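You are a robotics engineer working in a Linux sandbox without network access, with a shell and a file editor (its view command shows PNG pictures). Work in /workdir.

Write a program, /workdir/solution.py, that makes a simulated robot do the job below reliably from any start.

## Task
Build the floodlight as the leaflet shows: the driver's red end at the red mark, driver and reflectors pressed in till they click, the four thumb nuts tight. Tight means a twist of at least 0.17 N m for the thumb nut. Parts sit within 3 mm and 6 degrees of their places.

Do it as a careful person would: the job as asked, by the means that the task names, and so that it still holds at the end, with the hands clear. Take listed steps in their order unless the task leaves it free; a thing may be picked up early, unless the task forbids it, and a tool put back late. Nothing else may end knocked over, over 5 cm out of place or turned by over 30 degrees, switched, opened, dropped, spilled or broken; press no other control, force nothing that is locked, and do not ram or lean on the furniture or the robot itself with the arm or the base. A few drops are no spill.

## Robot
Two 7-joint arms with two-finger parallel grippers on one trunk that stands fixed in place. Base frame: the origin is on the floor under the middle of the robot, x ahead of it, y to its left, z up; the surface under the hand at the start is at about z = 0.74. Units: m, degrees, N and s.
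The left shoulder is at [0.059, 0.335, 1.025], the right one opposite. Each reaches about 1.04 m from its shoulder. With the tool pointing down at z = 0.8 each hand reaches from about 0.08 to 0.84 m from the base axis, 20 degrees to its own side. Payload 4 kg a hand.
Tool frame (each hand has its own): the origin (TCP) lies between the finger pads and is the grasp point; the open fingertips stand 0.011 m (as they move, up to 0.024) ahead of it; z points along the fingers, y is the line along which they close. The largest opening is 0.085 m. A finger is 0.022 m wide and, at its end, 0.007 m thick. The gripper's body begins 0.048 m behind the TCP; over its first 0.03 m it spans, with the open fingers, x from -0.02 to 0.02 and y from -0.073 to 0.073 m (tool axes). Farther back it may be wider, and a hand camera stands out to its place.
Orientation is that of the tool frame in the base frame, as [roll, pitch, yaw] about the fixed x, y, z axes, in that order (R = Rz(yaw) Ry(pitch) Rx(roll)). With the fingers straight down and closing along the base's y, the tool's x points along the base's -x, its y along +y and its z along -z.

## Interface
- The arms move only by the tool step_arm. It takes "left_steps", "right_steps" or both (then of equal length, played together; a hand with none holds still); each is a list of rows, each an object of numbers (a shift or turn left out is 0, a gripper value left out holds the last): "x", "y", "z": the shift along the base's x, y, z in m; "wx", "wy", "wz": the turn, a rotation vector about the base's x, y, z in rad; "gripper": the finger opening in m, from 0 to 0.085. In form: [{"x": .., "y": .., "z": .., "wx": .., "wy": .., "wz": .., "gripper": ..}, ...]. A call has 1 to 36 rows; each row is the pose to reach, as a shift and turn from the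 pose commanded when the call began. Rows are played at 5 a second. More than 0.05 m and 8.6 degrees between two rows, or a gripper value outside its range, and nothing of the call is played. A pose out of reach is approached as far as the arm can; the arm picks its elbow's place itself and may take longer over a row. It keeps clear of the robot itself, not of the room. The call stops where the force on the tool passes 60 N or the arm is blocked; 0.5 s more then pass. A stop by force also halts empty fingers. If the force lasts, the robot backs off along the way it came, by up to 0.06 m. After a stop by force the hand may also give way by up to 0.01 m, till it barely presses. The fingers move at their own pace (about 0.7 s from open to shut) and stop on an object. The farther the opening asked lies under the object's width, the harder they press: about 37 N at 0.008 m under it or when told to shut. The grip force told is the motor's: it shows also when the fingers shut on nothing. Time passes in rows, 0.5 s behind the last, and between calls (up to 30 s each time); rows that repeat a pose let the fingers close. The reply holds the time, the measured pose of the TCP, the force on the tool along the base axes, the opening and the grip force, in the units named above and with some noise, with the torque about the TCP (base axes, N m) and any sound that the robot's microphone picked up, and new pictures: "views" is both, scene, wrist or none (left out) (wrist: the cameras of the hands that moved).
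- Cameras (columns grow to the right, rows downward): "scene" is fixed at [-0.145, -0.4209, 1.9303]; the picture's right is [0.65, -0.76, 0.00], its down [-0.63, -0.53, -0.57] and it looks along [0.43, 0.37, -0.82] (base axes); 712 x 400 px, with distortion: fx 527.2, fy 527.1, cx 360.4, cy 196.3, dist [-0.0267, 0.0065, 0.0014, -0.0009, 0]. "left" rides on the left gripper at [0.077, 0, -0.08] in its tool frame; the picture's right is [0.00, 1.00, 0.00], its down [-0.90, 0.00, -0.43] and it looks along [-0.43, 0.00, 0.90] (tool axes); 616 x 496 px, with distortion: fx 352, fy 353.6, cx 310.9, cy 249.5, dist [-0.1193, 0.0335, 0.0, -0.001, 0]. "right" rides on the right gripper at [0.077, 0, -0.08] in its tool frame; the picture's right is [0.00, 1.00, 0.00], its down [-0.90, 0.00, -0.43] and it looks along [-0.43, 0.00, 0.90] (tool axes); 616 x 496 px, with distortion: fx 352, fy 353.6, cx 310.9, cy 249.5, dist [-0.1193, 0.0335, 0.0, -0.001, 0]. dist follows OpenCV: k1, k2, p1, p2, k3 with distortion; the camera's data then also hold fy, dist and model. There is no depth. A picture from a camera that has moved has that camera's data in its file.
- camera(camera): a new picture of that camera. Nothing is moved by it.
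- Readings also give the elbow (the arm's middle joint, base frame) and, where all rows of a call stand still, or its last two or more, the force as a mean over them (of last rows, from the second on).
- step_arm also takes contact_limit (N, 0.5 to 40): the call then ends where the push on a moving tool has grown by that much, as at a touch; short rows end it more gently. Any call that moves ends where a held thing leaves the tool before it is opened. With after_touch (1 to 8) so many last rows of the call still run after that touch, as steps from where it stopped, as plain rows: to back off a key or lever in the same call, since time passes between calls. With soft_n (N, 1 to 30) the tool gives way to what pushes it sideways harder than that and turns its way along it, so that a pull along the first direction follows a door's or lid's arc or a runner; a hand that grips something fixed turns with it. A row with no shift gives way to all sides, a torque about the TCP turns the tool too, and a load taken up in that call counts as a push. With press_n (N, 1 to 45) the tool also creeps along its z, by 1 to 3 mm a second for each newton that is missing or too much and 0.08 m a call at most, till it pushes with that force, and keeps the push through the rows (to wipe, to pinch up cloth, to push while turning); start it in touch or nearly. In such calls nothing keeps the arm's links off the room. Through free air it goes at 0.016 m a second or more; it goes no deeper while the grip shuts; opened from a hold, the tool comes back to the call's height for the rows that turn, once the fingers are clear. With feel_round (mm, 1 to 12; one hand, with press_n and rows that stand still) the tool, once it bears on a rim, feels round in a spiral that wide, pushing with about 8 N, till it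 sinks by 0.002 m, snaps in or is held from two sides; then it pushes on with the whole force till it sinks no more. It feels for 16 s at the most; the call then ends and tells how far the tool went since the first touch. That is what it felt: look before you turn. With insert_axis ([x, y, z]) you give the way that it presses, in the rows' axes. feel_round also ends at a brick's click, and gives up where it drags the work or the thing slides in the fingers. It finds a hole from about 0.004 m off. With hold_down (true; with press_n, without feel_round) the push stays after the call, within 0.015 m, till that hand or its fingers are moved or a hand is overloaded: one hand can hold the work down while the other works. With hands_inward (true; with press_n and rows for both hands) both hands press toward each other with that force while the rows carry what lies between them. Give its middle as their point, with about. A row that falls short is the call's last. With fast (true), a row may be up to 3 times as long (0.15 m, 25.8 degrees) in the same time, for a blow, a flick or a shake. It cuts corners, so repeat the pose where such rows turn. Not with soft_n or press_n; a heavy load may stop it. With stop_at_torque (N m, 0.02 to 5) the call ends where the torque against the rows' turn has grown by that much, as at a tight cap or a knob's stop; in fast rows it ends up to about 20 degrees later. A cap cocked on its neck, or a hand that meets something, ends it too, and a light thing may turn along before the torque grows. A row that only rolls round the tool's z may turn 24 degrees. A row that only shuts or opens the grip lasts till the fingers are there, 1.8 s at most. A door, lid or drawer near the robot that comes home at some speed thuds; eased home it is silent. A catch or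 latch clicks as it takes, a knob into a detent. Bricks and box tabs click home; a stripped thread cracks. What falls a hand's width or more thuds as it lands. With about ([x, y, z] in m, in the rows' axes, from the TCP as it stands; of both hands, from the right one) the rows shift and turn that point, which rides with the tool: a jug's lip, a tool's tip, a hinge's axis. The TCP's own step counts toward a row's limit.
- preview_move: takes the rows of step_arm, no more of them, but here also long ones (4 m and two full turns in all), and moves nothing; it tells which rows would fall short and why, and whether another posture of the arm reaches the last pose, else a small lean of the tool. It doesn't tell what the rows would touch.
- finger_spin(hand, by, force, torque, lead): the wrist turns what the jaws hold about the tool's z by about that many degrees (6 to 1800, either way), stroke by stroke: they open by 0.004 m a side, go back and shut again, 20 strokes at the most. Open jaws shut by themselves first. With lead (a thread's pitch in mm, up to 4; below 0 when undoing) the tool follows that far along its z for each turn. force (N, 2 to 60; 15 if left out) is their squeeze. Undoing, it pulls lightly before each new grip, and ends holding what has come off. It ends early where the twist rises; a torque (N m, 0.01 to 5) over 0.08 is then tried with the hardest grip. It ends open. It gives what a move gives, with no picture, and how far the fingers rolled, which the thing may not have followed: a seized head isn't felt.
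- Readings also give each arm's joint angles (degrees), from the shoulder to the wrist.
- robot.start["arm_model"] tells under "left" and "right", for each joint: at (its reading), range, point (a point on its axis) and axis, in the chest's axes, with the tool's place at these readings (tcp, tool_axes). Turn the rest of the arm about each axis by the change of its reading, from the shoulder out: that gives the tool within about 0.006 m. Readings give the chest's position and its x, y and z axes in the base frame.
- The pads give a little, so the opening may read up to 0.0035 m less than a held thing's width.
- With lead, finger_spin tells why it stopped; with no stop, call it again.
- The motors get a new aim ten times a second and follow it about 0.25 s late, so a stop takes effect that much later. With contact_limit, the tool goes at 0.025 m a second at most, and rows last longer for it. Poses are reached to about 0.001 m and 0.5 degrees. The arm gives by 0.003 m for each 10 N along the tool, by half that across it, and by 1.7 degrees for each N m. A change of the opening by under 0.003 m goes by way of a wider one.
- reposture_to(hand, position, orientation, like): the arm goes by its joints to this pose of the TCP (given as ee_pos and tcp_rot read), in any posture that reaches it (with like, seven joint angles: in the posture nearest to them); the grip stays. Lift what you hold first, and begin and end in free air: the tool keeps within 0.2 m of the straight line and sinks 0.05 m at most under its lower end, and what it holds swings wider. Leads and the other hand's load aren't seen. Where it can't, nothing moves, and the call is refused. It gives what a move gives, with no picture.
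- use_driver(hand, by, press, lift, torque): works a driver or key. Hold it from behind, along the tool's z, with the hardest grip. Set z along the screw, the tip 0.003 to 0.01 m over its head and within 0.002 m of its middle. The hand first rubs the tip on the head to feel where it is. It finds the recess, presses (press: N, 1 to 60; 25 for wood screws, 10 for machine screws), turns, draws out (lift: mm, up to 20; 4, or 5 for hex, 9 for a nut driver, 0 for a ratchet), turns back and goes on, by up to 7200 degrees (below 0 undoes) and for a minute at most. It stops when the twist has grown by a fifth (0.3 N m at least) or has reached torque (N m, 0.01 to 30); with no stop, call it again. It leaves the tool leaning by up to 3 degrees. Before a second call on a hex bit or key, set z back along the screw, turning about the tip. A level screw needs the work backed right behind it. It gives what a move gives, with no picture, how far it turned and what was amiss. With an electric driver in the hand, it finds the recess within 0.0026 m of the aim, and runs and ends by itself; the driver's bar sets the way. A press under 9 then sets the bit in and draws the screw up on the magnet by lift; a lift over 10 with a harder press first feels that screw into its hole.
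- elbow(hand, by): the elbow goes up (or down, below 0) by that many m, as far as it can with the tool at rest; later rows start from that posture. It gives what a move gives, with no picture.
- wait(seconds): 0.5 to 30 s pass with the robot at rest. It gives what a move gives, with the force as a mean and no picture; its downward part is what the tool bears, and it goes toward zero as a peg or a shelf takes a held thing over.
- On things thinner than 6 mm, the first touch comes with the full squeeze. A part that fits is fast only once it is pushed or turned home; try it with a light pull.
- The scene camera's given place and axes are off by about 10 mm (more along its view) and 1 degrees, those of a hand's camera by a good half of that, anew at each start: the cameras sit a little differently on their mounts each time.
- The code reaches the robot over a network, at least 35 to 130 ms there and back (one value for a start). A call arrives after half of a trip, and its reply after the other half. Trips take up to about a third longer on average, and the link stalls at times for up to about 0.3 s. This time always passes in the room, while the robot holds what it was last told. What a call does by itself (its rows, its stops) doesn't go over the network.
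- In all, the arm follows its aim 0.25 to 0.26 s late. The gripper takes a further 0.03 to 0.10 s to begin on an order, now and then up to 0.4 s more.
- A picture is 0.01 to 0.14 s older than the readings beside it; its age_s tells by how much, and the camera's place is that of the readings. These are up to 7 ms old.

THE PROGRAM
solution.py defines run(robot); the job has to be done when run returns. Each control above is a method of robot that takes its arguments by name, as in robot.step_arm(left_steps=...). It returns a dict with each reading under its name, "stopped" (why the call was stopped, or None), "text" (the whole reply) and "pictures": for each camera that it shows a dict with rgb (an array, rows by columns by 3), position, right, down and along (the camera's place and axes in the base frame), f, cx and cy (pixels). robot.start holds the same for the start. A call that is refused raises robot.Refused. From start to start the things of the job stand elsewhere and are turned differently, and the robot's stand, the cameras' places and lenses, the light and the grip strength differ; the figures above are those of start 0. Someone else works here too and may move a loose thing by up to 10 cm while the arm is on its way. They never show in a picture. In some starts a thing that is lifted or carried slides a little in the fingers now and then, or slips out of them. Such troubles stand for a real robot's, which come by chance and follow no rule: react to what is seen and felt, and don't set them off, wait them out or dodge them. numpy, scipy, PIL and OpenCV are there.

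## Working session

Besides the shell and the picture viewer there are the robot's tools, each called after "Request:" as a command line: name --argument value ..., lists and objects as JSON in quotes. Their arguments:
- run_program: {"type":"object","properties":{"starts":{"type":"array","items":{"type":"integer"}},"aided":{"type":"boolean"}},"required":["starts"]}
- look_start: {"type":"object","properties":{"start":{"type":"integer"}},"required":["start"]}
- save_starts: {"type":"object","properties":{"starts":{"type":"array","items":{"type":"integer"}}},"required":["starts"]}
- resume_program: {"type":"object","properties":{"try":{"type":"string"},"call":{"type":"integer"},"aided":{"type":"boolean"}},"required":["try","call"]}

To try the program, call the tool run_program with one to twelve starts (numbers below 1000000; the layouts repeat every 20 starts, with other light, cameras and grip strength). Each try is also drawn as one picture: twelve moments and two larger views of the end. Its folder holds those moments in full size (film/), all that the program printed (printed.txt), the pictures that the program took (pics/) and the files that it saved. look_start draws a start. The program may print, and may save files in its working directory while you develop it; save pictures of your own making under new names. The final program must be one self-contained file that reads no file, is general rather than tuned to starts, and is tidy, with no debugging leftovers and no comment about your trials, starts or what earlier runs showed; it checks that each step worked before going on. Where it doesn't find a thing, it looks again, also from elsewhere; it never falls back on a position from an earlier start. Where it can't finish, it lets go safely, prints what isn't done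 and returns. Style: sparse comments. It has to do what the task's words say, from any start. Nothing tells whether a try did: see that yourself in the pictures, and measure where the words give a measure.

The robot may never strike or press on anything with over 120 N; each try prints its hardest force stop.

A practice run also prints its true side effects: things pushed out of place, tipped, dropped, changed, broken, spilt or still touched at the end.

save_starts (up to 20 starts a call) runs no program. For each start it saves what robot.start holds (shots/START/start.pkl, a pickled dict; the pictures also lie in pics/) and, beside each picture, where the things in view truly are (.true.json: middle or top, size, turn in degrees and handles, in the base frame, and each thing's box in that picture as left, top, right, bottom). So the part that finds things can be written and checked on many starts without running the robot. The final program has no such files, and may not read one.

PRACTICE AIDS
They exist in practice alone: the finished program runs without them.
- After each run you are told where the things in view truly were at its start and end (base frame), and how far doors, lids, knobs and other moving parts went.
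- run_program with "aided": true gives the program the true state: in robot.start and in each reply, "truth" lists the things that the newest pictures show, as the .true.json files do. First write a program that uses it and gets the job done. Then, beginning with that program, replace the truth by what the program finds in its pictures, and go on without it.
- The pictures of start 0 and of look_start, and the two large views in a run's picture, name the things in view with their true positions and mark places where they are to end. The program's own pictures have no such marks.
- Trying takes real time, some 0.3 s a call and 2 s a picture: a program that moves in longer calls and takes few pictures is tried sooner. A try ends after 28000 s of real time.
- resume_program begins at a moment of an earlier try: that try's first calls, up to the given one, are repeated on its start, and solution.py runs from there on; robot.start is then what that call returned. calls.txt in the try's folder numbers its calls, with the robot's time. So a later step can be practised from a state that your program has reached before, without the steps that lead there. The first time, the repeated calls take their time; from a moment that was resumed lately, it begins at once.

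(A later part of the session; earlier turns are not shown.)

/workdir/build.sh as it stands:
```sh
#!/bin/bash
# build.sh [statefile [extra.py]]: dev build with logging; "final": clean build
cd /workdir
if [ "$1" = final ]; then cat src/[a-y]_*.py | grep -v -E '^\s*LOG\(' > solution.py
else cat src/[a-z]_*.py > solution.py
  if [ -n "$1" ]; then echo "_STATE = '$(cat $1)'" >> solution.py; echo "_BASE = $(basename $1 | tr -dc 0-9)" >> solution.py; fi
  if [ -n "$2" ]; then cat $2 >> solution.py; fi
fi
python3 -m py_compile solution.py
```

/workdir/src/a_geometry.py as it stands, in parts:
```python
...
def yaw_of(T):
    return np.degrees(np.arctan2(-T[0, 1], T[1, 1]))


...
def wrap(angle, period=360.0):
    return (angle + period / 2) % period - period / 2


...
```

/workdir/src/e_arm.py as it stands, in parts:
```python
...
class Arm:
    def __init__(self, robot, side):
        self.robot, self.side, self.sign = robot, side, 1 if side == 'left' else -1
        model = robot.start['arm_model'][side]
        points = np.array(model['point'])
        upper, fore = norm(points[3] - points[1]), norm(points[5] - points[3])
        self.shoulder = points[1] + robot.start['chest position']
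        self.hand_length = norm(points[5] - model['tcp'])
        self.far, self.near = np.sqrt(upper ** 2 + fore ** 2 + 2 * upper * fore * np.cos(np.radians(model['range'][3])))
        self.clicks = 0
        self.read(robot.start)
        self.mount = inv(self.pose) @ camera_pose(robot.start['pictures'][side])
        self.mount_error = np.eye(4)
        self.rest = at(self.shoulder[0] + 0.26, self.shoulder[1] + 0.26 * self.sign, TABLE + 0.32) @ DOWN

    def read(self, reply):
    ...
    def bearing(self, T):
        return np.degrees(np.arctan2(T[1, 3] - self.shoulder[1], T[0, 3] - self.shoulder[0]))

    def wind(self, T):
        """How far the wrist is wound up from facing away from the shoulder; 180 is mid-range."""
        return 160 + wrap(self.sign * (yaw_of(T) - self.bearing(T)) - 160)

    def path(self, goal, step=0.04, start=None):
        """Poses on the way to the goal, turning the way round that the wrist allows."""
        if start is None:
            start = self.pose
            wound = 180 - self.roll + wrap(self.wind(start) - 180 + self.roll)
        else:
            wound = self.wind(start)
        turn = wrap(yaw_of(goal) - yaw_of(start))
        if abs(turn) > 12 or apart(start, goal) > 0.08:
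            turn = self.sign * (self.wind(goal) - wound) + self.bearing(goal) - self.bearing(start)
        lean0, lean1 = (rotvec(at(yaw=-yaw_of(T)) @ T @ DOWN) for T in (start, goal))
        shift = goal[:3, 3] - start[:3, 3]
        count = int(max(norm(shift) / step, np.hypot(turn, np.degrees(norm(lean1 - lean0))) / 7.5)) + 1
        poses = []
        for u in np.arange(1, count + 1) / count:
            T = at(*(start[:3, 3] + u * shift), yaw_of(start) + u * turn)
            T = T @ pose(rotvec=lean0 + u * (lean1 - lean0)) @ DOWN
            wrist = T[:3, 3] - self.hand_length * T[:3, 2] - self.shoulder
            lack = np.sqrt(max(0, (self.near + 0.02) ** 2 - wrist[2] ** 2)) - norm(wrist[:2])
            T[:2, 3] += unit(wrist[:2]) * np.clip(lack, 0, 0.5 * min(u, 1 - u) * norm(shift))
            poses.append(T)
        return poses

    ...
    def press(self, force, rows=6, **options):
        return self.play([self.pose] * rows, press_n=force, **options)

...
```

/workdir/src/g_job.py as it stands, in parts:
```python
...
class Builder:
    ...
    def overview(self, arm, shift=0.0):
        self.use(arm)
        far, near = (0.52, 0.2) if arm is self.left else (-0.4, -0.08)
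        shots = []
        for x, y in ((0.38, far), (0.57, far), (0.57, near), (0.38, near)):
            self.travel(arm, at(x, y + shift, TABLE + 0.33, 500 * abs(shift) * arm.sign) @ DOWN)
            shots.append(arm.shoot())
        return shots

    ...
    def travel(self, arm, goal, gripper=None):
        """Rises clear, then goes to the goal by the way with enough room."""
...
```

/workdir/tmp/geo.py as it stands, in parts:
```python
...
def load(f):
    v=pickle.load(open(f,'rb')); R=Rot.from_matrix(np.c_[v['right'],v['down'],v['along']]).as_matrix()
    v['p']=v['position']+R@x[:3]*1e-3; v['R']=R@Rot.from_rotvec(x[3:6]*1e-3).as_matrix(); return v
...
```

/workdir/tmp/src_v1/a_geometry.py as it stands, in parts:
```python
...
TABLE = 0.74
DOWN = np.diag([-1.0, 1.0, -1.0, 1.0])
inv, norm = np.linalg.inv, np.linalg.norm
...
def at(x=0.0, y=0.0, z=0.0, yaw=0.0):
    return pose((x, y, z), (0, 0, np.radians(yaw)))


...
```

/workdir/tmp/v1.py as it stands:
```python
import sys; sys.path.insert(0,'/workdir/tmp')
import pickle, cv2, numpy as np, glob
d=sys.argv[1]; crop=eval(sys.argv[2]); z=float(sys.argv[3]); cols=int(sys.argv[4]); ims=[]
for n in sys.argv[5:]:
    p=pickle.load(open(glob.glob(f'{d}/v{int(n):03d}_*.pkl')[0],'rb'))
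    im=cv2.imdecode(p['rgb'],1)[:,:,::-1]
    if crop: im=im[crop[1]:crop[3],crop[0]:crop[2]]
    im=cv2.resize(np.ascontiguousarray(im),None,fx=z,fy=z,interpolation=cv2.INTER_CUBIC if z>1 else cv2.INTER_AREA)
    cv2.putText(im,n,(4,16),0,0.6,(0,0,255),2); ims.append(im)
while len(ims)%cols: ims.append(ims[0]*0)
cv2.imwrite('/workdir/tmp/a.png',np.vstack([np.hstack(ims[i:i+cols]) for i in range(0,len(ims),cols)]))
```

Request:
resume_program --try "006_start0" --call 352 --aided true

```text
start 0: the program crashed; ended at 593 s after 32 calls; force stops 0; side effects: none; picture: runs/008_start0/film.png
truly, at the start (base frame, m): floodlight housing middle [0.363, 0.185, 0.772], turned 4.0 degrees; led module middle [0.445, -0.021, 0.759], turned -90.0 degrees; led module middle [0.444, -0.093, 0.759], turned -90.0 degrees; led module middle [0.444, -0.165, 0.759], turned -90.0 degrees; seal frame middle [0.342, 0.429, 0.76], turned -75.0 degrees; glazed cover middle [0.501, 0.471, 0.778], turned -75.0 degrees; led driver middle [0.373, -0.113, 0.758], turned -99.0 degrees; reflector cup middle [0.369, -0.021, 0.755], turned 90.0 degrees; reflector cup middle [0.366, -0.286, 0.749], turned 167.0 degrees; reflector cup middle [0.621, -0.139, 0.749], turned 123.0 degrees; thumb nut middle [0.333, 0.057, 0.748], turned -43.0 degrees; thumb nut middle [0.32, -0.018, 0.754], turned -164.0 degrees; thumb nut middle [0.259, -0.061, 0.754], turned 18.0 degrees; thumb nut middle [0.253, -0.171, 0.754], turned 68.0 degrees; address label middle [0.545, -0.395, 0.815], turned -90.0 degrees; label feeder middle [0.571, -0.395, 0.777], turned -90.0 degrees
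truly, at the end (base frame, m): floodlight housing middle [0.363, 0.186, 0.772], turned 4.0 degrees; led module middle [0.415, 0.153, 0.763], turned 4.0 degrees; led module middle [0.315, 0.145, 0.763], turned 4.0 degrees; led module middle [0.365, 0.15, 0.763], turned 4.0 degrees; seal frame middle [0.342, 0.429, 0.76], turned -75.0 degrees; glazed cover middle [0.501, 0.471, 0.778], turned -75.0 degrees; led driver middle [0.361, 0.207, 0.77], turned 4.0 degrees; reflector cup middle [0.345, -0.088, 0.755], turned 88.0 degrees; reflector cup middle [0.365, 0.15, 0.776], turned -83.0 degrees; reflector cup middle [0.315, 0.145, 0.776], turned -130.0 degrees; thumb nut middle [0.333, 0.057, 0.748], turned -43.0 degrees; thumb nut middle [0.32, -0.018, 0.754], turned -164.0 degrees; thumb nut middle [0.259, -0.061, 0.754], turned 18.0 degrees; thumb nut middle [0.253, -0.171, 0.754], turned 68.0 degrees; floodlight cover board middle [0.416, 0.449, 0.749], turned -75.0 degrees; red banana plug middle [0.469, -0.71, 0.746], turned 0.0 degrees
reflector right 0.25 call 354
   cand reflector 1.07 2 [369.5 -21.1 746.9] 1.0 72 0.71 True
  seen 1.0 144 [369.5 -21.2 746.8] -0.0 tilt 0.3 ('true', [0.369, -0.021, 0.755], 90.0, 0, [0.746, 0.765])
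  grasp cost 0.25 wind 90 room 0.013
  gap 0.0338 [-0.3 -0.2 -0.8]
TROUBLE the fingers did not close on the reflector
  !! 384 None ['left hand out of reach, approached as far as the arm can: row 3 (row 3: joint 6, 7 at its end (1 is at the shoulder); short by 0.006 m and 8.0 degrees)']
Traceback (most recent call last):
  File "solution.py", line 1005, in build
    self.fit(step, seat)
    ~~~~~~~~^^^^^^^^^^^^
  File "solution.py", line 993, in fit
    self.pick(arm, step, seat, thing)
    ~~~~~~~~~^^^^^^^^^^^^^^^^^^^^^^^^
  File "solution.py", line 933, in pick
    raise Trouble(f'the fingers did not close on the {thing.shape.name}')
<run_path>.Trouble: the fingers did not close on the reflector

During handling of the above exception, another exception occurred:

Traceback (most recent call last):
  File "solution.py", line 1077, in run
    _run(r)
    ~~~~^^^
  File "solution.py", line 1016, in run
    Builder(robot).build()
    ~~~~~~~~~~~~~~~~~~~~^^
  File "solution.py", line 1011, in build
    self.take_stock(self.overview(self.right) + self.overview(self.left))
                                                ~~~~~~~~~~~~~^^^^^^^^^^^
  File "solution.py", line 768, in overview
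    self.travel(arm, at(x, y + shift, TABLE + 0.33, 500 * abs(shift) * arm.sign) @ DOWN)
    ~~~~~~~~~~~^^^^^^^^^^^^^^^^^^^^^^^^^^^^^^^^^^^^^^^^^^^^^^^^^^^^^^^^^^^^^^^^^^^^^^^^^
  File "solution.py", line 869, in travel
    if arm.play(poses + poses[-1:], gripper)['stopped']:
       ~~~~~~~~^^^^^^^^^^^^^^^^^^^^^^^^^^^^^
  File "solution.py", line 600, in play
    raise Trouble(f'the {self.side} arm fell short of a pose')
<run_path>.Trouble: the left arm fell short of a pose
```

```bash
cd /workdir && tail -4 runs/008_start0/calls_full.txt | cut -c1-300; tail -3 runs/008_start0/calls.txt; grep left runs/006_start0/calls_full.txt | cut -c1-220; python3 -c "
import pickle
s=pickle.load(open('shots/0/start.pkl','rb'))
print(s['arm_model']['left']['range'], s['arm_model']['right']['range'])
"
```

```text
379 579.5 step_arm left {'left_steps': 6} [0.3798, 0.5205, 1.0712] [179.9, 0.0, -179.7] [-0.6, 0.1, 0.2] [0.01, -0.01, 0.02] 0.0851 0.1 [-16.2, 8.5, 17.5, 92.8, -2.5, 79.0, -146.3] None []
381 587.5 step_arm left {'left_steps': 36} [0.5184, 0.5197, 1.0694] [-179.8, 0.2, -84.6] [-0.2, 0.1, 0.1] [-0.02, -0.01, 0.01] 0.0851 0.2 [-38.0, 28.0, -27.1, 68.4, 12.6, 86.1, 97.4] None []
382 591.2 step_arm left {'left_steps': 15} [0.5696, 0.5188, 1.0683] [-179.8, 0.0, 179.6] [-0.3, 0.7, 0.2] [0.0, 0.02, -0.01] 0.0851 0.0 [-45.7, 46.2, -67.8, 55.3, 42.4, 99.8, 175.5] None []
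384 592.8 step_arm left {'left_steps': 36} [0.5696, 0.5049, 1.0685] [-179.9, 0.2, 164.7] [0.1, 0.3, 0.4] [0.0, -0.03, 0.0] 0.0851 0.0 [-45.2, 62.1, -106.2, 56.9, 73.1, 117.4, 175.4] None ['left hand out of reach, approached as far as the arm can: row 3 (row 3: joint 6, 7 at its end (1 is at the shou
382 591.2 s step_arm
383 591.3 s camera
384 592.8 s step_arm
1 1.2 step_arm left {'left_steps': 3} [0.4315, 0.1587, 1.0774] [-180.0, 0.0, 180.0] [-0.3, 0.0, -0.2] [-0.03, 0.02, 0.0] 0.0851 0.0 [-10.0, 19.7, -49.1, 83.9, 14.8, 83.2, 140.8] None []
3 10.2 step_arm left {'left_steps': 36} [0.3478, 0.4805, 1.0647] [179.9, 0.0, 84.5] [0.2, 0.5, 0.7] [-0.02, -0.03, -0.03] 0.0851 0.1 [-30.8, 2.6, -3.0, 100.5, 0.1, 76.9, -56.7] None []
4 13.9 step_arm left {'left_steps': 15} [0.3187, 0.5957, 1.06] [-179.9, 0.3, 179.9] [-0.3, -0.8, 0.3] [-0.05, 0.0, -0.03] 0.0851 0.0 [-39.6, 8.6, 7.7, 94.5, -1.4, 76.8, -132.4] None []
15 36.1 step_arm left {'left_steps': 5} [0.3807, 0.5189, 1.0705] [179.9, -0.5, -179.9] [1.5, 0.3, -0.5] [0.01, 0.04, 0.01] 0.0851 0.0 [-28.4, 8.9, 2.4, 92.1, -0.1, 79.3, -149.3] None []
17 44.1 step_arm left {'left_steps': 36} [0.5197, 0.5208, 1.07] [-179.8, 0.0, -84.4] [-0.9, -0.9, 0.9] [0.01, 0.01, -0.03] 0.0851 0.1 [-46.0, 31.6, -43.4, 67.6, 21.2, 88.3, 91.0] None []
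18 47.7 step_arm left {'left_steps': 15} [0.5693, 0.5203, 1.0697] [-179.9, 0.1, 179.9] [0.0, 0.1, -0.1] [0.0, 0.02, 0.02] 0.0851 0.0 [-45.9, 46.0, -67.7, 55.3, 42.4, 99.7, 175.5] None []
20 50.6 step_arm left {'left_steps': 11} [0.5712, 0.2008, 1.0699] [179.9, 0.1, -180.0] [0.2, 0.6, 0.2] [-0.01, 0.0, 0.01] 0.0851 0.0 [-12.6, 42.4, -63.8, 59.8, 37.6, 96.5, 141.3] None []
22 52.8 step_arm left {'left_steps': 7} [0.3779, 0.2001, 1.0704] [179.9, 0.2, -180.0] [-0.3, 0.0, 0.4] [0.02, 0.01, -0.05] 0.0851 0.1 [-38.7, 20.7, -82.2, 95.4, 20.9, 82.1, 134.1] None []
24 59.5 step_arm left {'left_steps': 9} [0.3374, 0.1843, 0.8921] [-179.8, 14.8, 151.4] [-0.3, 0.4, -0.3] [-0.03, -0.02, 0.0] 0.0851 0.1 [-34.0, 22.2, -75.7, 135.4, 48.1, 32.5, 130.9] None []
26 63.3 step_arm left {'left_steps': 15} [0.3838, 0.2151, 0.8838] [179.8, -19.7, -118.5] [-0.1, -0.5, -0.3] [-0.01, 0.0, -0.01] 0.0851 0.1 [-34.1, 35.0, -54.4, 113.8, 11.4, 49.4, 94.8] None []
28 67.1 step_arm left {'left_steps': 15} [0.3487, 0.1782, 0.8758] [-179.9, -0.1, -28.5] [-0.2, -0.1, -0.2] [0.02, -0.03, -0.01] 0.0851 0.0 [12.5, 18.5, -18.8, 122.4, 9.2, 40.2, -8.9] None []
30 70.8 step_arm left {'left_steps': 15} [0.369, 0.1906, 0.8942] [180.0, 11.8, 61.5] [-0.2, 0.4, 0.6] [0.0, 0.01, 0.06] 0.0851 0.1 [12.9, 18.4, -0.9, 117.9, -15.1, 47.8, -64.7] None []
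32 75.8 step_arm left {'left_steps': 21} [0.3564, 0.1932, 0.8473] [-179.9, 0.1, -79.0] [0.1, -0.1, -0.3] [0.0, -0.02, 0.02] 0.0851 0.1 [1.9, 24.2, -29.4, 124.3, 20.2, 36.1, 33.2] None []
34 84.6 step_arm left {'left_steps': 36} [0.3178, 0.5944, 1.0607] [-180.0, 0.0, -179.6] [0.0, -0.2, 0.0] [-0.01, 0.01, 0.0] 0.0851 0.1 [-26.7, 8.5, 22.7, 95.1, -3.4, 77.1, -130.4] None []
35 85.4 step_arm left {'left_steps': 1} [0.3177, 0.5942, 1.0609] [-180.0, 0.0, -179.7] [-0.3, 0.1, -0.4] [0.0, -0.01, -0.02] 0.0851 0.0 [-26.7, 8.5, 22.7, 95.1, -3.3, 77.0, -130.4] None []
[[-175.0, 175.0], [-126.0, 126.0], [-175.0, 175.0], [2.0, 145.0], [-175.0, 175.0], [-117.0, 117.0], [-175.0, 175.0]] [[-175.0, 175.0], [-126.0, 126.0], [-175.0, 175.0], [2.0, 145.0], [-175.0, 175.0], [-117.0, 117.0], [-175.0, 175.0]]
```

```bash
cd /workdir && python3 - <<'E'
s=open('src/e_arm.py').read()
s=s.replace("return 160 + wrap(self.sign * (yaw_of(T) - self.bearing(T)) - 160)","return 175 + wrap(self.sign * (yaw_of(T) - self.bearing(T)) - 175)")
s=s.replace("self.rest = at(self.shoulder[0] + 0.26, self.shoulder[1] + 0.26 * self.sign, TABLE + 0.32) @ DOWN","self.rest = self.facing(self.shoulder[0] + 0.26, self.shoulder[1] + 0.26 * self.sign, TABLE + 0.32, 60)")
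s=s.replace('''    def path(self''','''    def facing(self, x, y, z, wind):
        return at(x, y, z, self.bearing(at(x, y)) + self.sign * wind) @ DOWN

    def path(self''')
open('src/e_arm.py','w').write(s)
s=open('src/g_job.py').read()
s=s.replace("self.travel(arm, at(x, y + shift, TABLE + 0.33, 500 * abs(shift) * arm.sign) @ DOWN)","self.travel(arm, arm.facing(x, y + shift, TABLE + 0.33, 15))")
s=s.replace("(0.52, 0.2) if arm is self.left else (-0.4, -0.08)","(0.48, 0.2) if arm is self.left else (-0.38, -0.08)")
open('src/g_job.py','w').write(s)
E
./build.sh runs/006_start0/state352.txt
```

```text
(no output)
```

Request:
resume_program --try "006_start0" --call 352 --aided true

```text
start 0: the program crashed; ended at 1448 s after 278 calls; force stops 0; side effects: none; picture: runs/009_start0/film.png
truly, at the start (base frame, m): floodlight housing middle [0.363, 0.185, 0.772], turned 4.0 degrees; led module middle [0.445, -0.021, 0.759], turned -90.0 degrees; led module middle [0.444, -0.093, 0.759], turned -90.0 degrees; led module middle [0.444, -0.165, 0.759], turned -90.0 degrees; seal frame middle [0.342, 0.429, 0.76], turned -75.0 degrees; glazed cover middle [0.501, 0.471, 0.778], turned -75.0 degrees; led driver middle [0.373, -0.113, 0.758], turned -99.0 degrees; reflector cup middle [0.369, -0.021, 0.755], turned 90.0 degrees; reflector cup middle [0.366, -0.286, 0.749], turned 167.0 degrees; reflector cup middle [0.621, -0.139, 0.749], turned 123.0 degrees; thumb nut middle [0.333, 0.057, 0.748], turned -43.0 degrees; thumb nut middle [0.32, -0.018, 0.754], turned -164.0 degrees; thumb nut middle [0.259, -0.061, 0.754], turned 18.0 degrees; thumb nut middle [0.253, -0.171, 0.754], turned 68.0 degrees; address label middle [0.545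, -0.395, 0.815], turned -90.0 degrees; label feeder middle [0.571, -0.395, 0.777], turned -90.0 degrees
truly, at the end (base frame, m): floodlight housing middle [0.365, 0.186, 0.772], turned 4.0 degrees; led module middle [0.418, 0.153, 0.763], turned 3.0 degrees; led module middle [0.317, 0.147, 0.763], turned 4.0 degrees; led module middle [0.368, 0.15, 0.763], turned 3.0 degrees; seal frame middle [0.367, 0.172, 0.788], turned -176.0 degrees; glazed cover middle [0.366, 0.172, 0.811], turned -177.0 degrees; led driver middle [0.364, 0.208, 0.77], turned 4.0 degrees; reflector cup middle [0.418, 0.153, 0.776], turned 168.0 degrees; reflector cup middle [0.368, 0.15, 0.776], turned -84.0 degrees; reflector cup middle [0.317, 0.147, 0.776], turned -131.0 degrees; thumb nut middle [0.277, 0.227, 0.805], turned 4.0 degrees; thumb nut middle [0.284, 0.106, 0.805], turned -115.0 degrees; thumb nut middle [0.448, 0.238, 0.805], turned 55.0 degrees; floodlight cover board middle [0.416, 0.449, 0.749], turned -75.0 degrees; floodlight parts board middle [0.404, -0.093, 0.747], turned -90.0 degrees
d 130 room 0.012
  gap 0.0248 [1.5 0.1 0.9]
  held 51 0.85 56 [-0.2  0.2 -0.  -0.2  0.5  0. ]
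  housing 0.77 173 [ 0.2 -0.2  0.  -0.  -0.1 -0.5]
  off [-3.2 -0.5 50.   4.9  0.4 -3. ]
  held 52 0.85 56 [ 0.   0.  -0.  -0.1  0.4  0. ]
  housing 0.79 119 [ 0.3 -0.1 -0.1  0.1 -0.2 -1.2]
  off [-0.2  0.4 18.8  3.4 -0.3 -1.5]
  held 53 0.83 55 [-0.  -0.  -0.   0.1  0.5 -0. ]
  housing 0.85 101 [ 0.1  0.2 -0.1  0.1 -0.1 -1.3]
  off [ 0.2  0.5 10.6 -3.6  0.3  0. ]
  over [ -0.3   0.6 -11.   -2.2   5.2   6.2] [ 1.  -0.5  0. ] 0.0241 1 
  feel True [ 0.1  0.1 -7.9 -2.2  5.2  6.2] [-0.1 -0.2 -0.8] 0.0241 1 
  press [ 0.1  0.1 -7.9 -2.2  5.2  6.2] [-1.3 -1.8  6.3] 0.0241 1 []
  held 54 0.83 55 [-0.7  0.  -0.  -0.1  0.2  0. ]
  spin [    0.5     0.4    -6.8    -8.2     8.4 -2090. ] [-0.2  0.6  0.8] 0.0373 1 ['fingers rolled: 960.0', 'strokes: 6']
[0.0, 0.01, 0.04] None
  spin [    0.9     0.4    -4.6    -1.2   -11.9 -2083. ] [ 0.  -0.1  0.3] 0.0373 1 ['fingers rolled: 900.0', 'strokes: 6']
[0.03, 0.01, 0.04] None
  !! 625 the twist at the wrist rose to the torque asked for ['fingers rolled: 270.0', 'strokes: 4', 'stopped: the twist at the wrist rose to the torque asked for']
  spin [   0.5    0.5   -4.7   -6.1    9.4 1826.5] [-0.4  0.6 -0.4] 0.0373 1 ['fingers rolled: 270.0', 'strokes: 4', 'stopped: the twist at the wrist rose to the torque asked for']
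[-0.01, 0.01, -0.03] the twist at the wrist rose to the torque asked for
  housing 0.63 412 [ 0.4 -0.1 -0.  -0.  -0.   0.1]
  seated 0.8 61 [ 0.   0.1  0.4 -2.4 -3.1 -0. ] ('true', [0.277, 0.227, 0.805], 4.0, 0, [0.797, 0.813])
Traceback (most recent call last):
  File "solution.py", line 1080, in run
    _run(r)
    ~~~~^^^
  File "solution.py", line 1019, in run
    Builder(robot).build()
    ~~~~~~~~~~~~~~~~~~~~^^
  File "solution.py", line 1008, in build
    self.fit(step, seat)
    ~~~~~~~~^^^^^^^^^^^^
  File "solution.py", line 994, in fit
    cost, arm, thing, _, _ = self.choose(step, seat, [t for t in self.loose if t.shape is step.shape], self.arms)
                             ~~~~~~~~~~~^^^^^^^^^^^^^^^^^^^^^^^^^^^^^^^^^^^^^^^^^^^^^^^^^^^^^^^^^^^^^^^^^^^^^^^^^
  File "solution.py", line 900, in choose
    return min(options, key=lambda option: option[0])
ValueError: min() iterable argument is empty
```

```bash
cd /workdir && cat runs/009_start0/printed.txt | cut -c1-200 | head -150 | tail -146
```

```text
  gap 0.0337 [0.1 0.4 0.4]
TROUBLE the fingers did not close on the reflector
   cand reflector 1.17 10 [344.9 -88.  746.3] 1.0 72 0.92 True
   cand seal frame 1.15 10 [342.1 429.6 758.3] 0.88 244 0.94 True
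   cand cover 1.01 7 [500.5 471.5 758.6] 0.92 358 0.89 True
   cand thumb nut 1.26 6 [260.1 -61.8 749.7] 0.82 62 1.0 True
   cand thumb nut 1.24 6 [320.6 -19.5 749.5] 0.86 65 1.0 True
   cand thumb nut 1.06 6 [333.6  56.6 739.2] 0.92 70 0.71 True
   cand thumb nut 0.85 10 [463.9 377.2 742.9] 0.7 7 0.0 False
   cand thumb nut 0.85 8 [420.7 543.2 742.7] 0.64 7 0.0 False
   cand thumb nut 0.83 8 [579.7 404.7 740.6] 0.56 5 0.0 False
   cand thumb nut 0.82 10 [584.3 404.7 740.6] 0.78 7 0.0 False
   cand thumb nut 0.82 7 [465.5 374.1 742.2] 1.0 8 0.0 False
   cand thumb nut 0.82 8 [539.6 570.1 742.2] 0.73 8 0.0 False
   cand thumb nut 0.82 9 [583.  408.1 743. ] 0.0 0 0.0 False
   cand thumb nut 0.8 7 [540.1 571.4 743. ] 0.0 0 0.0 False
   cand thumb nut 0.79 7 [421.2 540.5 742.8] 0.36 5 0.0 False
   cand thumb nut 0.79 9 [463.6 376.2 743. ] 0.08 1 0.0 False
   cand thumb nut 0.78 10 [313.1 146.8 743. ] 0.0 0 0.0 False
   cand thumb nut 0.78 9 [755.8 226.5 742.6] 0.42 32 0.0 False
   cand thumb nut 0.77 10 [422.2 361.6 741.8] 0.56 5 0.0 False
   cand thumb nut 0.76 8 [376.  529.3 742.1] 0.43 6 0.0 False
   cand thumb nut 0.74 5 [381.4 138.5 744.8] 0.24 5 0.58 False
   cand thumb nut 0.73 6 [419.8 160.4 743. ] 0.0 0 0.0 False
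   cand thumb nut 0.73 10 [362.1 149.6 743. ] 0.0 0 0.0 False
   cand thumb nut 0.72 9 [420.9 364.8 742.4] 0.6 6 0.0 False
   cand thumb nut 0.71 10 [402.1 135.  742.2] 0.48 14 0.93 False
   cand thumb nut 0.7 10 [574.9 450.6 743. ] 0.0 0 0.25 False
   cand thumb nut 0.69 5 [413.8 157.1 743. ] 0.0 0 0.0 False
   cand thumb nut 0.68 10 [416.7 152.4 743. ] 0.0 0 0.0 False
   cand thumb nut 0.68 10 [307.2 334.4 743. ] 1.0 8 0.0 False
   cand thumb nut 0.66 10 [543.8 442.3 746.6] 0.47 36 0.71 False
   cand thumb nut 0.66 6 [372.2 157.6 743. ] 0.0 0 0.0 False
   cand thumb nut 0.66 5 [363.4 151.5 743. ] 0.0 0 0.0 False
   cand thumb nut 0.65 6 [320.4 152.  743. ] 0.0 0 0.0 False
   cand thumb nut 0.65 6 [333.3 136.9 744.6] 0.52 13 0.7 False
reflector right 0.19 call 388
   cand reflector 1.1 12 [346.4 -88.7 746.7] 1.0 72 0.5 True
  seen 1.0 144 [346.1 -88.2 747.2] -0.0 tilt 0.6 ('true', [0.345, -0.088, 0.755], 88.0, 0, [0.746, 0.765])
  grasp cost 0.19 wind 115 room 0.034
  gap 0.0407 [-0.8  0.6 -0.3]
  held 13 0.78 77 [-0.3  0.3  0.   0.6 -3.5  0. ]
  housing 0.89 562 [-0.2  0.1 -0.2 -0.1  0.4 -0.5]
  off [-0.1 -1.5 51.9  1.1 -7.2 -3. ]
  held 14 0.78 77 [ 0.  -0.  -0.  -0.4 -1.1 -0. ]
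  housing 0.8 407 [ 0.  -0.   0.4 -0.3 -0.2  0.1]
  off [-0.1 -0.  15.5  0.5  1.2  3.5]
  held 15 0.67 66 [ 0.1  0.   0.  -0.3 -2.6 -0. ]
  housing 0.74 336 [-0.2 -0.  -0.   0.   0.4  2.2]
  off [-0.4 -0.6  7.3 -0.3 -2.   1.5]
  over [-0.5  0.2 -6.2 -0.2 -0.2 -1.9] [ 0.8  0.2 -0.1] 0.0407 0 
  !! 421 stopped in row 9 (right hand): the force on the tool changed by as much as was asked; the commanded pose now lies on the row's line, as far along as the tool got ['heard: snap', "stopped in r
  feel True [ 0.3  0.4 -0.6  1.5 -2.  -1.9] [-0.3 -0.7  0.3] 0.0407 1 
  press [ 0.3  0.4 -0.6  1.5 -2.  -1.9] [-1.  -0.7  6.4] 0.0407 1 []
  press [ 0.3  0.4 -0.6  1.5 -2.  -1.9] [-2.  -3.  11.9] 0.0407 1 []
  pull False [ 0.3  0.5 -0.6  1.5 -2.  -1.9] [-0.6 -1.7  4. ] 0.0407 1 
  housing 0.87 524 [ 0.1  0.1 -0.2 -0.1  0.1 -1.4]
  seated 1.0 72 [ 0.4 -0.   0.7 -2.1 -6.9 -0. ] ('true', [0.416, 0.153, 0.776], 169.0, 0, [0.766, 0.785])
seal frame left 0.6 call 428
   cand seal frame 1.02 18 [342.2 429.5 758.2] 0.91 241 0.71 True
  seen 0.96 447 [342.2 429.5 758.5] 104.8 tilt 0.2 ('true', [0.342, 0.429, 0.76], -75.0, 0, [0.758, 0.763])
  grasp cost 0.54 wind 87 room 0.008
  gap 0.0178 [-0.2  0.6  1. ]
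  held 19 0.81 60 [  1.1  -0.3   0.1 -11.8   9.    0.2]
  housing 0.9 466 [-0.8  0.2 -0.   0.2  0.  -0.4]
  off [ 1.3  0.3 52.1 -7.5  9.7  1.4]
  held 20 0.91 70 [  0.6  -0.2  -1.  -14.1  25.1  -1.1]
  housing 0.85 376 [ 0.  -0.1  0.1  0.4  0.   0.7]
  off [  0.5  -0.2  28.7 -14.6  27.5  -0.4]
  held 21 0.91 70 [-0.  -0.1 -0.1  3.7 -1.7  0.5]
  housing 0.84 347 [-0.1  0.2  0.2  0.3  0.  -0.4]
  off [-0.4 -0.6 21.1  2.8 -0.4  0.9]
  over [  0.7  -0.6 -20.6   0.9  -6.6  -1.3] [-1.1  0.3 -0.9] 0.0178 0 
  feel True [ 0.1  0.1 -1.5 -9.5 -1.3 -1.4] [-0.5  1.1 -0.6] 0.0178 0 
  press [  0.2  -0.4   1.4 -11.2 -11.8  -3. ] [-0.7  0.   4.9] 0.0178 0 []
  housing 0.8 404 [ 0.3  0.  -0.2 -0.   0.2  0.1]
  seated 0.88 213 [ 0.4  0.  -0.3  3.4 -6.4 -0. ] ('true', [0.364, 0.172, 0.788], -175.0, 0, [0.786, 0.791])
cover left 0.3 call 461
   cand cover 0.68 24 [500.5 471.6 758.4] 0.9 272 0.67 True
  seen 0.88 508 [500.7 471.6 758.2] 104.7 tilt 0.2 ('true', [0.501, 0.471, 0.778], -75.0, 0, [0.758, 0.799])
  grasp cost 0.3 wind 88 room 0.092
  gap 0.014 [ 0.2  0.3 -0.1]
  held 25 0.89 199 [ 0.   0.3 -0.   0.2  1.4  1.2]
  housing 0.65 412 [-0.2 -0.2 -0.3 -0.1  0.  -0. ]
  off [ 0.3  0.6 49.9  0.2  5.1  5.7]
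  held 26 0.88 196 [-0.   0.  -0.2 -3.6  1.2 -0.3]
  housing 0.54 261 [-0.   0.3 -0.1 -0.1  0.  -1. ]
  off [ -0.5  -0.3  24.9 -10.5   2.5  -1.5]
  held 27 0.88 198 [ 0.   0.1  0.2  1.  -1.1 -0.3]
  housing 0.59 254 [ 0.3 -0.2 -0.1 -0.   0.  -0.4]
  off [ 0.6  0.7 15.7  2.  -1.  -1.2]
  over [  0.1   0.2 -15.7   2.6   6.   -0.1] [ 0.4  0.3 -3.3] 0.014 0 
  feel True [ 0.6  0.6 -0.8 -0.9 -0.9 -0.1] [ 0.1  0.  -2.9] 0.014 0 
  press [ 0.4  0.4 -0.7 -0.9 -0.9 -0.1] [0.2 0.3 5.2] 0.014 0 []
  housing 0.62 357 [-0.   0.1 -0.1 -0.1  0.   1.7]
  seated 0.84 248 [-0.3  0.5  0.8  0.9  1.9 -3.5] ('true', [0.364, 0.172, 0.811], -176.0, 0, [0.791, 0.832])
thumb nut left 0.04 call 499
   cand thumb nut 1.13 30 [258.5 -59.8 745.3] 0.78 59 0.83 True
  seen 0.9 137 [258.1 -60.9 747.2] 0.0 tilt 1.9 ('true', [0.259, -0.061, 0.754], 18.0, 0, [0.746, 0.762])
  grasp cost 0.17 wind 123 room 0.01
  gap 0.0245 [-0.5  0.3  0.4]
  held 31 0.77 51 [ 1.9  0.3  0.  -0.2 -0.4 -0. ]
  housing 0.75 513 [ 0.1 -0.  -0.1  0.2  0.3 -0.1]
  off [ 3.5 -0.9 49.   0.9  5.2 -1.4]
  held 32 0.82 54 [ 0.   0.   0.  -0.1 -0.5 -0. ]
  housing 0.72 423 [-0.2 -0.2 -0.2  0.2  0.3 -0.9]
  off [ 1.1 -0.4 18.8 -5.9 -0.8 -0.9]
  held 33 0.82 54 [ 0.  -0.   0.  -0.  -0.6 -0. ]
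  housing 0.67 362 [0.1 0.3 0.  0.2 0.3 0.4]
  off [ 0.4  0.1  9.3  1.2  4.  -1.3]
  over [  0.1  -0.4 -10.    5.3  -2.4  -0. ] [-0.3  0.7  0. ] 0.0238 0 
  feel True [ 0.2 -0.9 -4.4 -5.2 -2.4 -0. ] [ 0.5  0.  -0.4] 0.0238 0 
  press [ 0.2 -0.9 -4.4 -5.2 -2.4 -0. ] [-0.9  0.6  3.6] 0.0238 0 []
  held 34 0.73 48 [ 0.4  0.   0.  -0.2 -0.6 -0. ]
  spin [  -0.7   -0.6   -1.7   -8.4  -10.5 2618. ] [0.8 0.6 0. ] 0.0373 0 ['fingers rolled: 870.0', 'strokes: 6']
[-0.01, -0.01, 0.03] None
  spin [  -1.    -0.6    0.2   10.    -5.6 2619.7] [0.6 0.5 0.9] 0.0373 0 ['fingers rolled: 900.0', 'strokes: 6']
[0.02, 0.05, 0.02] None
  !! 537 the twist at the wrist rose to the torque asked for ['fingers rolled: 367.0', 'strokes: 5', 'stopped: the twist at the wrist rose to the torque asked for']
  spin [ -1.2  -0.8   0.5   3.7   2.7 -76.8] [ 1.2 -0.2 -0.2] 0.0364 0 ['fingers rolled: 367.0', 'strokes: 5', 'stopped: the twist at the wrist rose to the torque asked for']
[-0.02, 0.0, 0.0] the twist at the wrist rose to the torque asked for
  housing 0.69 491 [ 0.9 -0.1 -0.2  0.1  0.1 -6. ]
  seated 0.88 67 [ 0.2  0.3  0.3  0.5 -3.9 -0. ] ('true', [0.446, 0.238, 0.805], 55.0, 0, [0.797, 0.813])
thumb nut right 0.02 call 542
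   cand thumb nut 1.21 40 [320.5 -18.2 745.9] 0.88 67 0.92 True
  seen 0.94 143 [320.2 -17.5 746.8] -0.0 tilt 1.9 ('true', [0.32, -0.018, 0.754], -164.0, 0, [0.746, 0.762])
  grasp cost 0.02 wind 125 room 0.013
  gap 0.0249 [-0.8  0.1  0.5]
  held 41 0.84 59 [ 0.8  0.2 -0.  -0.3  0.5  0. ]
  housing 0.68 466 [ 1.1 -0.5  0.5  0.2 -0.2  1.4]
  off [-1.  -0.  49.4 -0.1 -0.4  1.3]
  held 42 0.84 57 [ 0.2  0.  -0.   0.1  0.3 -0. ]
  housing 0.74 328 [ 0.   0.2  0.1  0.2  0.2 -2. ]
  off [ 0.1  0.8 18.2  2.8 -0.4  3.1]
  held 43 0.81 55 [ 0.   0.  -0.   0.2  0.1 -0. ]
  housing 0.76 285 [-0.1 -0.   0.1  0.1  0.1 -1. ]
  off [-0.1  0.2  9.6 -5.8 -1.   4.1]
  over [ 0.1  0.1 -9.7 -2.8 -0.3  4.5] [0.  0.9 0.2] 0.0244 1 
  feel True [-0.6  0.2 -6.4 -4.5  1.5  4.5] [-0.2 -1.3 -0.3] 0.0244 1 
  press [-0.5  0.3 -6.4  2.5 -0.3 -4.2] [-1.7 -3.2  6.4] 0.0244 1 []
  held 44 0.87 59 [ 0.   0.  -0.   0.   0.3  0. ]
  spin [   -1.5    -0.4    -4.1    -7.8     2.  -1910.1] [0.  0.5 0. ] 0.0372 1 ['fingers rolled: 970.0', 'strokes: 6']
[0.01, 0.0, -0.04] None
  spin [   -0.7    -0.4    -2.4    -0.    -12.6 -1908.3] [ 0.1 -0.5  0.4] 0.0372 1 ['fingers rolled: 720.0', 'strokes: 5']
[0.01, -0.01, -0.03] None
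  !! 578 the twist at the wrist rose to the torque asked for ['fingers rolled: 424.0', 'strokes: 5', 'stopped: the twist at the wrist rose to the torque asked for']
```

```bash
cd /workdir && python3 tmp/v1.py runs/009_start0 None 0.8 3 3 4 5 6 10 57
```

```text
(no output)
```

View /workdir/tmp/a.png

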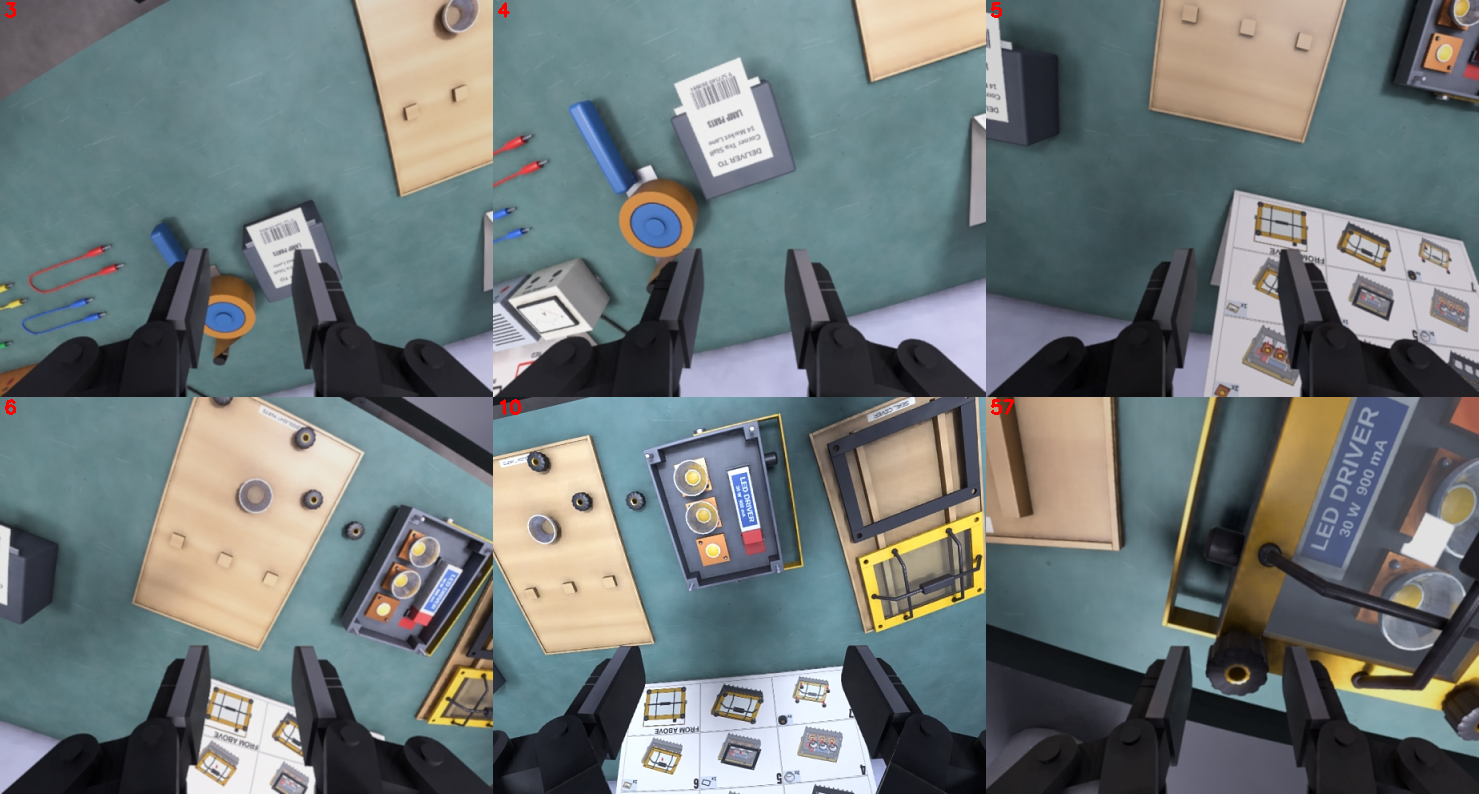

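```bash
cd /workdir
cat > solution.py <<'E'
import numpy as np
def run(robot):
    def nut(o):
        t=min([t for t in o['truth'] if t['name']=='thumb nut'],key=lambda t:np.linalg.norm(np.array(t['centre'][:2])-o['right_ee_pos'][:2]))
        h=[t for t in o['truth'] if 'cover' in t['name'] and 'glazed' in t['name']]
        return t['yaw'],t['foot_top_z'],h[0]['yaw'] if h else None
    o=robot.step_arm(right_steps=[{'z':-0.004}]*3,views='wrist'); print(nut(o))
    o=robot.step_arm(right_steps=[{'gripper':0.0}]*5,views='wrist'); print(nut(o),o['right_moment'],o['right_gripper_force'])
    for i in range(24):
        o=robot.step_arm(right_steps=[{'wz':-np.radians(0.7 if i<8 else 3)}]*5,views='wrist')
        print(i,o['right_tcp_rot'][2],o['right_moment'],o['right_ft_force'],o['right_finger_gap'],nut(o),[l for l in o['text'].split('\n') if 'heard' in l])
        if abs(o['right_moment'][2])>0.6: break
E
```

```text
(no output)
```

Request:
resume_program --try "009_start0" --call 625 --aided true

```text
start 0: the program ran to its end; ended at 1492 s after 26 calls; force stops 0; side effects: fl nut is still touched; picture: runs/010_start0/film.png
truly, at the start (base frame, m): floodlight housing middle [0.363, 0.185, 0.772], turned 4.0 degrees; led module middle [0.445, -0.021, 0.759], turned -90.0 degrees; led module middle [0.444, -0.093, 0.759], turned -90.0 degrees; led module middle [0.444, -0.165, 0.759], turned -90.0 degrees; seal frame middle [0.342, 0.429, 0.76], turned -75.0 degrees; glazed cover middle [0.501, 0.471, 0.778], turned -75.0 degrees; led driver middle [0.373, -0.113, 0.758], turned -99.0 degrees; reflector cup middle [0.369, -0.021, 0.755], turned 90.0 degrees; reflector cup middle [0.366, -0.286, 0.749], turned 167.0 degrees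; reflector cup middle [0.621, -0.139, 0.749], turned 123.0 degrees; thumb nut middle [0.333, 0.057, 0.748], turned -43.0 degrees; thumb nut middle [0.32, -0.018, 0.754], turned -164.0 degrees; thumb nut middle [0.259, -0.061, 0.754], turned 18.0 degrees; thumb nut middle [0.253, -0.171, 0.754], turned 68.0 degrees; address label middle [0.545, -0.395, 0.815], turned -90.0 degrees; label feeder middle [0.571, -0.395, 0.777], turned -90.0 degrees
truly, at the end (base frame, m): floodlight housing middle [0.363, 0.185, 0.772], turned 4.0 degrees; led module middle [0.315, 0.145, 0.763], turned 3.0 degrees; led module middle [0.365, 0.148, 0.763], turned 3.0 degrees; seal frame middle [0.365, 0.17, 0.788], turned -176.0 degrees; glazed cover middle [0.364, 0.171, 0.811], turned -177.0 degrees; led driver middle [0.361, 0.207, 0.77], turned 4.0 degrees; reflector cup middle [0.365, 0.148, 0.776], turned -84.0 degrees; reflector cup middle [0.315, 0.145, 0.776], turned -131.0 degrees; thumb nut middle [0.274, 0.226, 0.805], turned -33.0 degrees; thumb nut middle [0.282, 0.104, 0.805], turned -135.0 degrees; floodlight cover board middle [0.416, 0.449, 0.749], turned -75.0 degrees; floodlight parts board middle [0.404, -0.093, 0.747], turned -90.0 degrees
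(-13.0, [0.797, 0.813], -177.0)
(-13.0, [0.797, 0.813], -177.0) [-0.21, 0.01, 0.05] 36.9
0 31.3 [0.07, 0.01, 0.1] [0.4, 0.2, 0.5] 0.024 (-13.0, [0.797, 0.813], -177.0) []
1 30.8 [0.01, 0.11, 0.08] [1.9, 1.4, 0.0] 0.024 (-14.0, [0.797, 0.813], -177.0) []
2 30.0 [0.1, -0.04, 0.1] [1.5, -2.4, 1.4] 0.024 (-14.0, [0.797, 0.813], -177.0) []
3 29.1 [0.11, 0.05, 0.06] [2.6, -4.0, 2.2] 0.0243 (-15.0, [0.797, 0.813], -177.0) []
4 28.7 [-0.06, 0.01, 0.12] [1.3, 0.8, -0.8] 0.0243 (-15.0, [0.797, 0.813], -177.0) []
5 27.9 [0.04, 0.07, 0.1] [0.2, -1.0, 0.9] 0.0243 (-16.0, [0.797, 0.813], -177.0) []
6 27.1 [-0.07, -0.06, 0.17] [0.2, 0.8, -1.0] 0.0243 (-16.0, [0.797, 0.813], -177.0) []
7 26.6 [-0.12, 0.07, 0.04] [1.2, -0.3, 1.5] 0.0243 (-17.0, [0.797, 0.813], -177.0) []
8 23.6 [0.15, 0.01, 0.17] [-0.4, -1.2, 1.2] 0.0243 (-19.0, [0.797, 0.813], -177.0) []
9 20.7 [0.1, -0.08, 0.25] [0.3, 0.8, 0.2] 0.0243 (-22.0, [0.797, 0.813], -177.0) []
10 17.7 [0.21, -0.04, 0.23] [1.1, -2.3, 0.4] 0.0243 (-25.0, [0.797, 0.813], -177.0) []
11 14.6 [-0.01, -0.08, 0.35] [0.2, 0.1, -0.8] 0.0243 (-27.0, [0.797, 0.813], -177.0) []
12 11.6 [0.23, -0.06, 0.34] [0.1, -0.6, -0.3] 0.0243 (-29.0, [0.797, 0.813], -177.0) []
13 8.9 [0.04, 0.07, 0.23] [-0.9, -1.1, 1.9] 0.0243 (-31.0, [0.797, 0.813], -177.0) []
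14 5.8 [0.07, -0.06, 0.3] [1.0, 0.9, 0.4] 0.0246 (-32.0, [0.797, 0.813], -177.0) []
15 2.4 [0.28, -0.02, 0.25] [-1.2, -0.8, 0.0] 0.0246 (-32.0, [0.797, 0.813], -177.0) []
16 -0.4 [-0.24, 0.03, 0.17] [-0.5, 1.6, -0.3] 0.0246 (-32.0, [0.797, 0.813], -177.0) []
17 -3.7 [-0.21, 0.07, 0.04] [0.1, -0.2, -0.3] 0.0246 (-32.0, [0.797, 0.813], -177.0) []
18 -6.5 [-0.17, 0.02, 0.11] [0.7, 1.7, 0.1] 0.0246 (-33.0, [0.797, 0.813], -177.0) []
19 -9.7 [0.07, -0.04, 0.18] [-0.5, 0.9, 0.4] 0.0246 (-33.0, [0.797, 0.813], -177.0) []
20 -13.0 [0.12, -0.05, -0.06] [0.4, 0.4, 0.6] 0.0243 (-33.0, [0.797, 0.813], -177.0) []
21 -15.3 [-0.07, -0.03, 0.11] [0.7, 3.4, -0.6] 0.0243 (-33.0, [0.797, 0.813], -177.0) []
22 -18.3 [-0.07, 0.09, 0.24] [-0.5, -0.6, 0.1] 0.024 (-33.0, [0.797, 0.813], -177.0) []
23 -21.2 [0.21, -0.1, 0.28] [0.3, -0.2, -0.2] 0.0249 (-33.0, [0.797, 0.813], -177.0) []
```

```bash
cd /workdir
cat > solution.py <<'E'
import numpy as np
def run(robot):
    def nut(o):
        t=min([t for t in o['truth'] if t['name']=='thumb nut'],key=lambda t:np.linalg.norm(np.array(t['centre'][:2])-o['right_ee_pos'][:2]))
        return t['yaw']
    o=robot.step_arm(right_steps=[{'z':-0.005}]*3,views='wrist'); print(nut(o), [robot.wait(seconds=0.5)['right_moment'][2] for _ in range(6)], [robot.wait(seconds=2)['right_moment'][2] for _ in range(6)])
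    o=robot.step_arm(right_steps=[{'gripper':0.0}]*5,views='wrist'); print(nut(o),o['right_moment'],o['right_gripper_force'],o['right_ee_pos'])
    for i in range(14):
        o=robot.step_arm(right_steps=[{'wz':-np.radians(min(k,3))} for k in (1,2,3,3)],views='wrist')
        print(i,o['right_tcp_rot'][2],o['right_moment'][2],[robot.wait(seconds=0.5)['right_moment'][2] for _ in range(5)],o['right_finger_gap'],nut(o),[l for l in o['text'].split('\n') if 'heard' in l])
    print(robot.wait(seconds=0.5)['text'][-700:])
    o=robot.finger_spin(hand='right',by=180,torque=0.6,lead=1,force=40); print(o['stopped'],o['text'][-200:])
    o=robot.step_arm(right_steps=[{'z':0.02}]*3,views='wrist'); print(nut(o))
E
```

```text
(no output)
```

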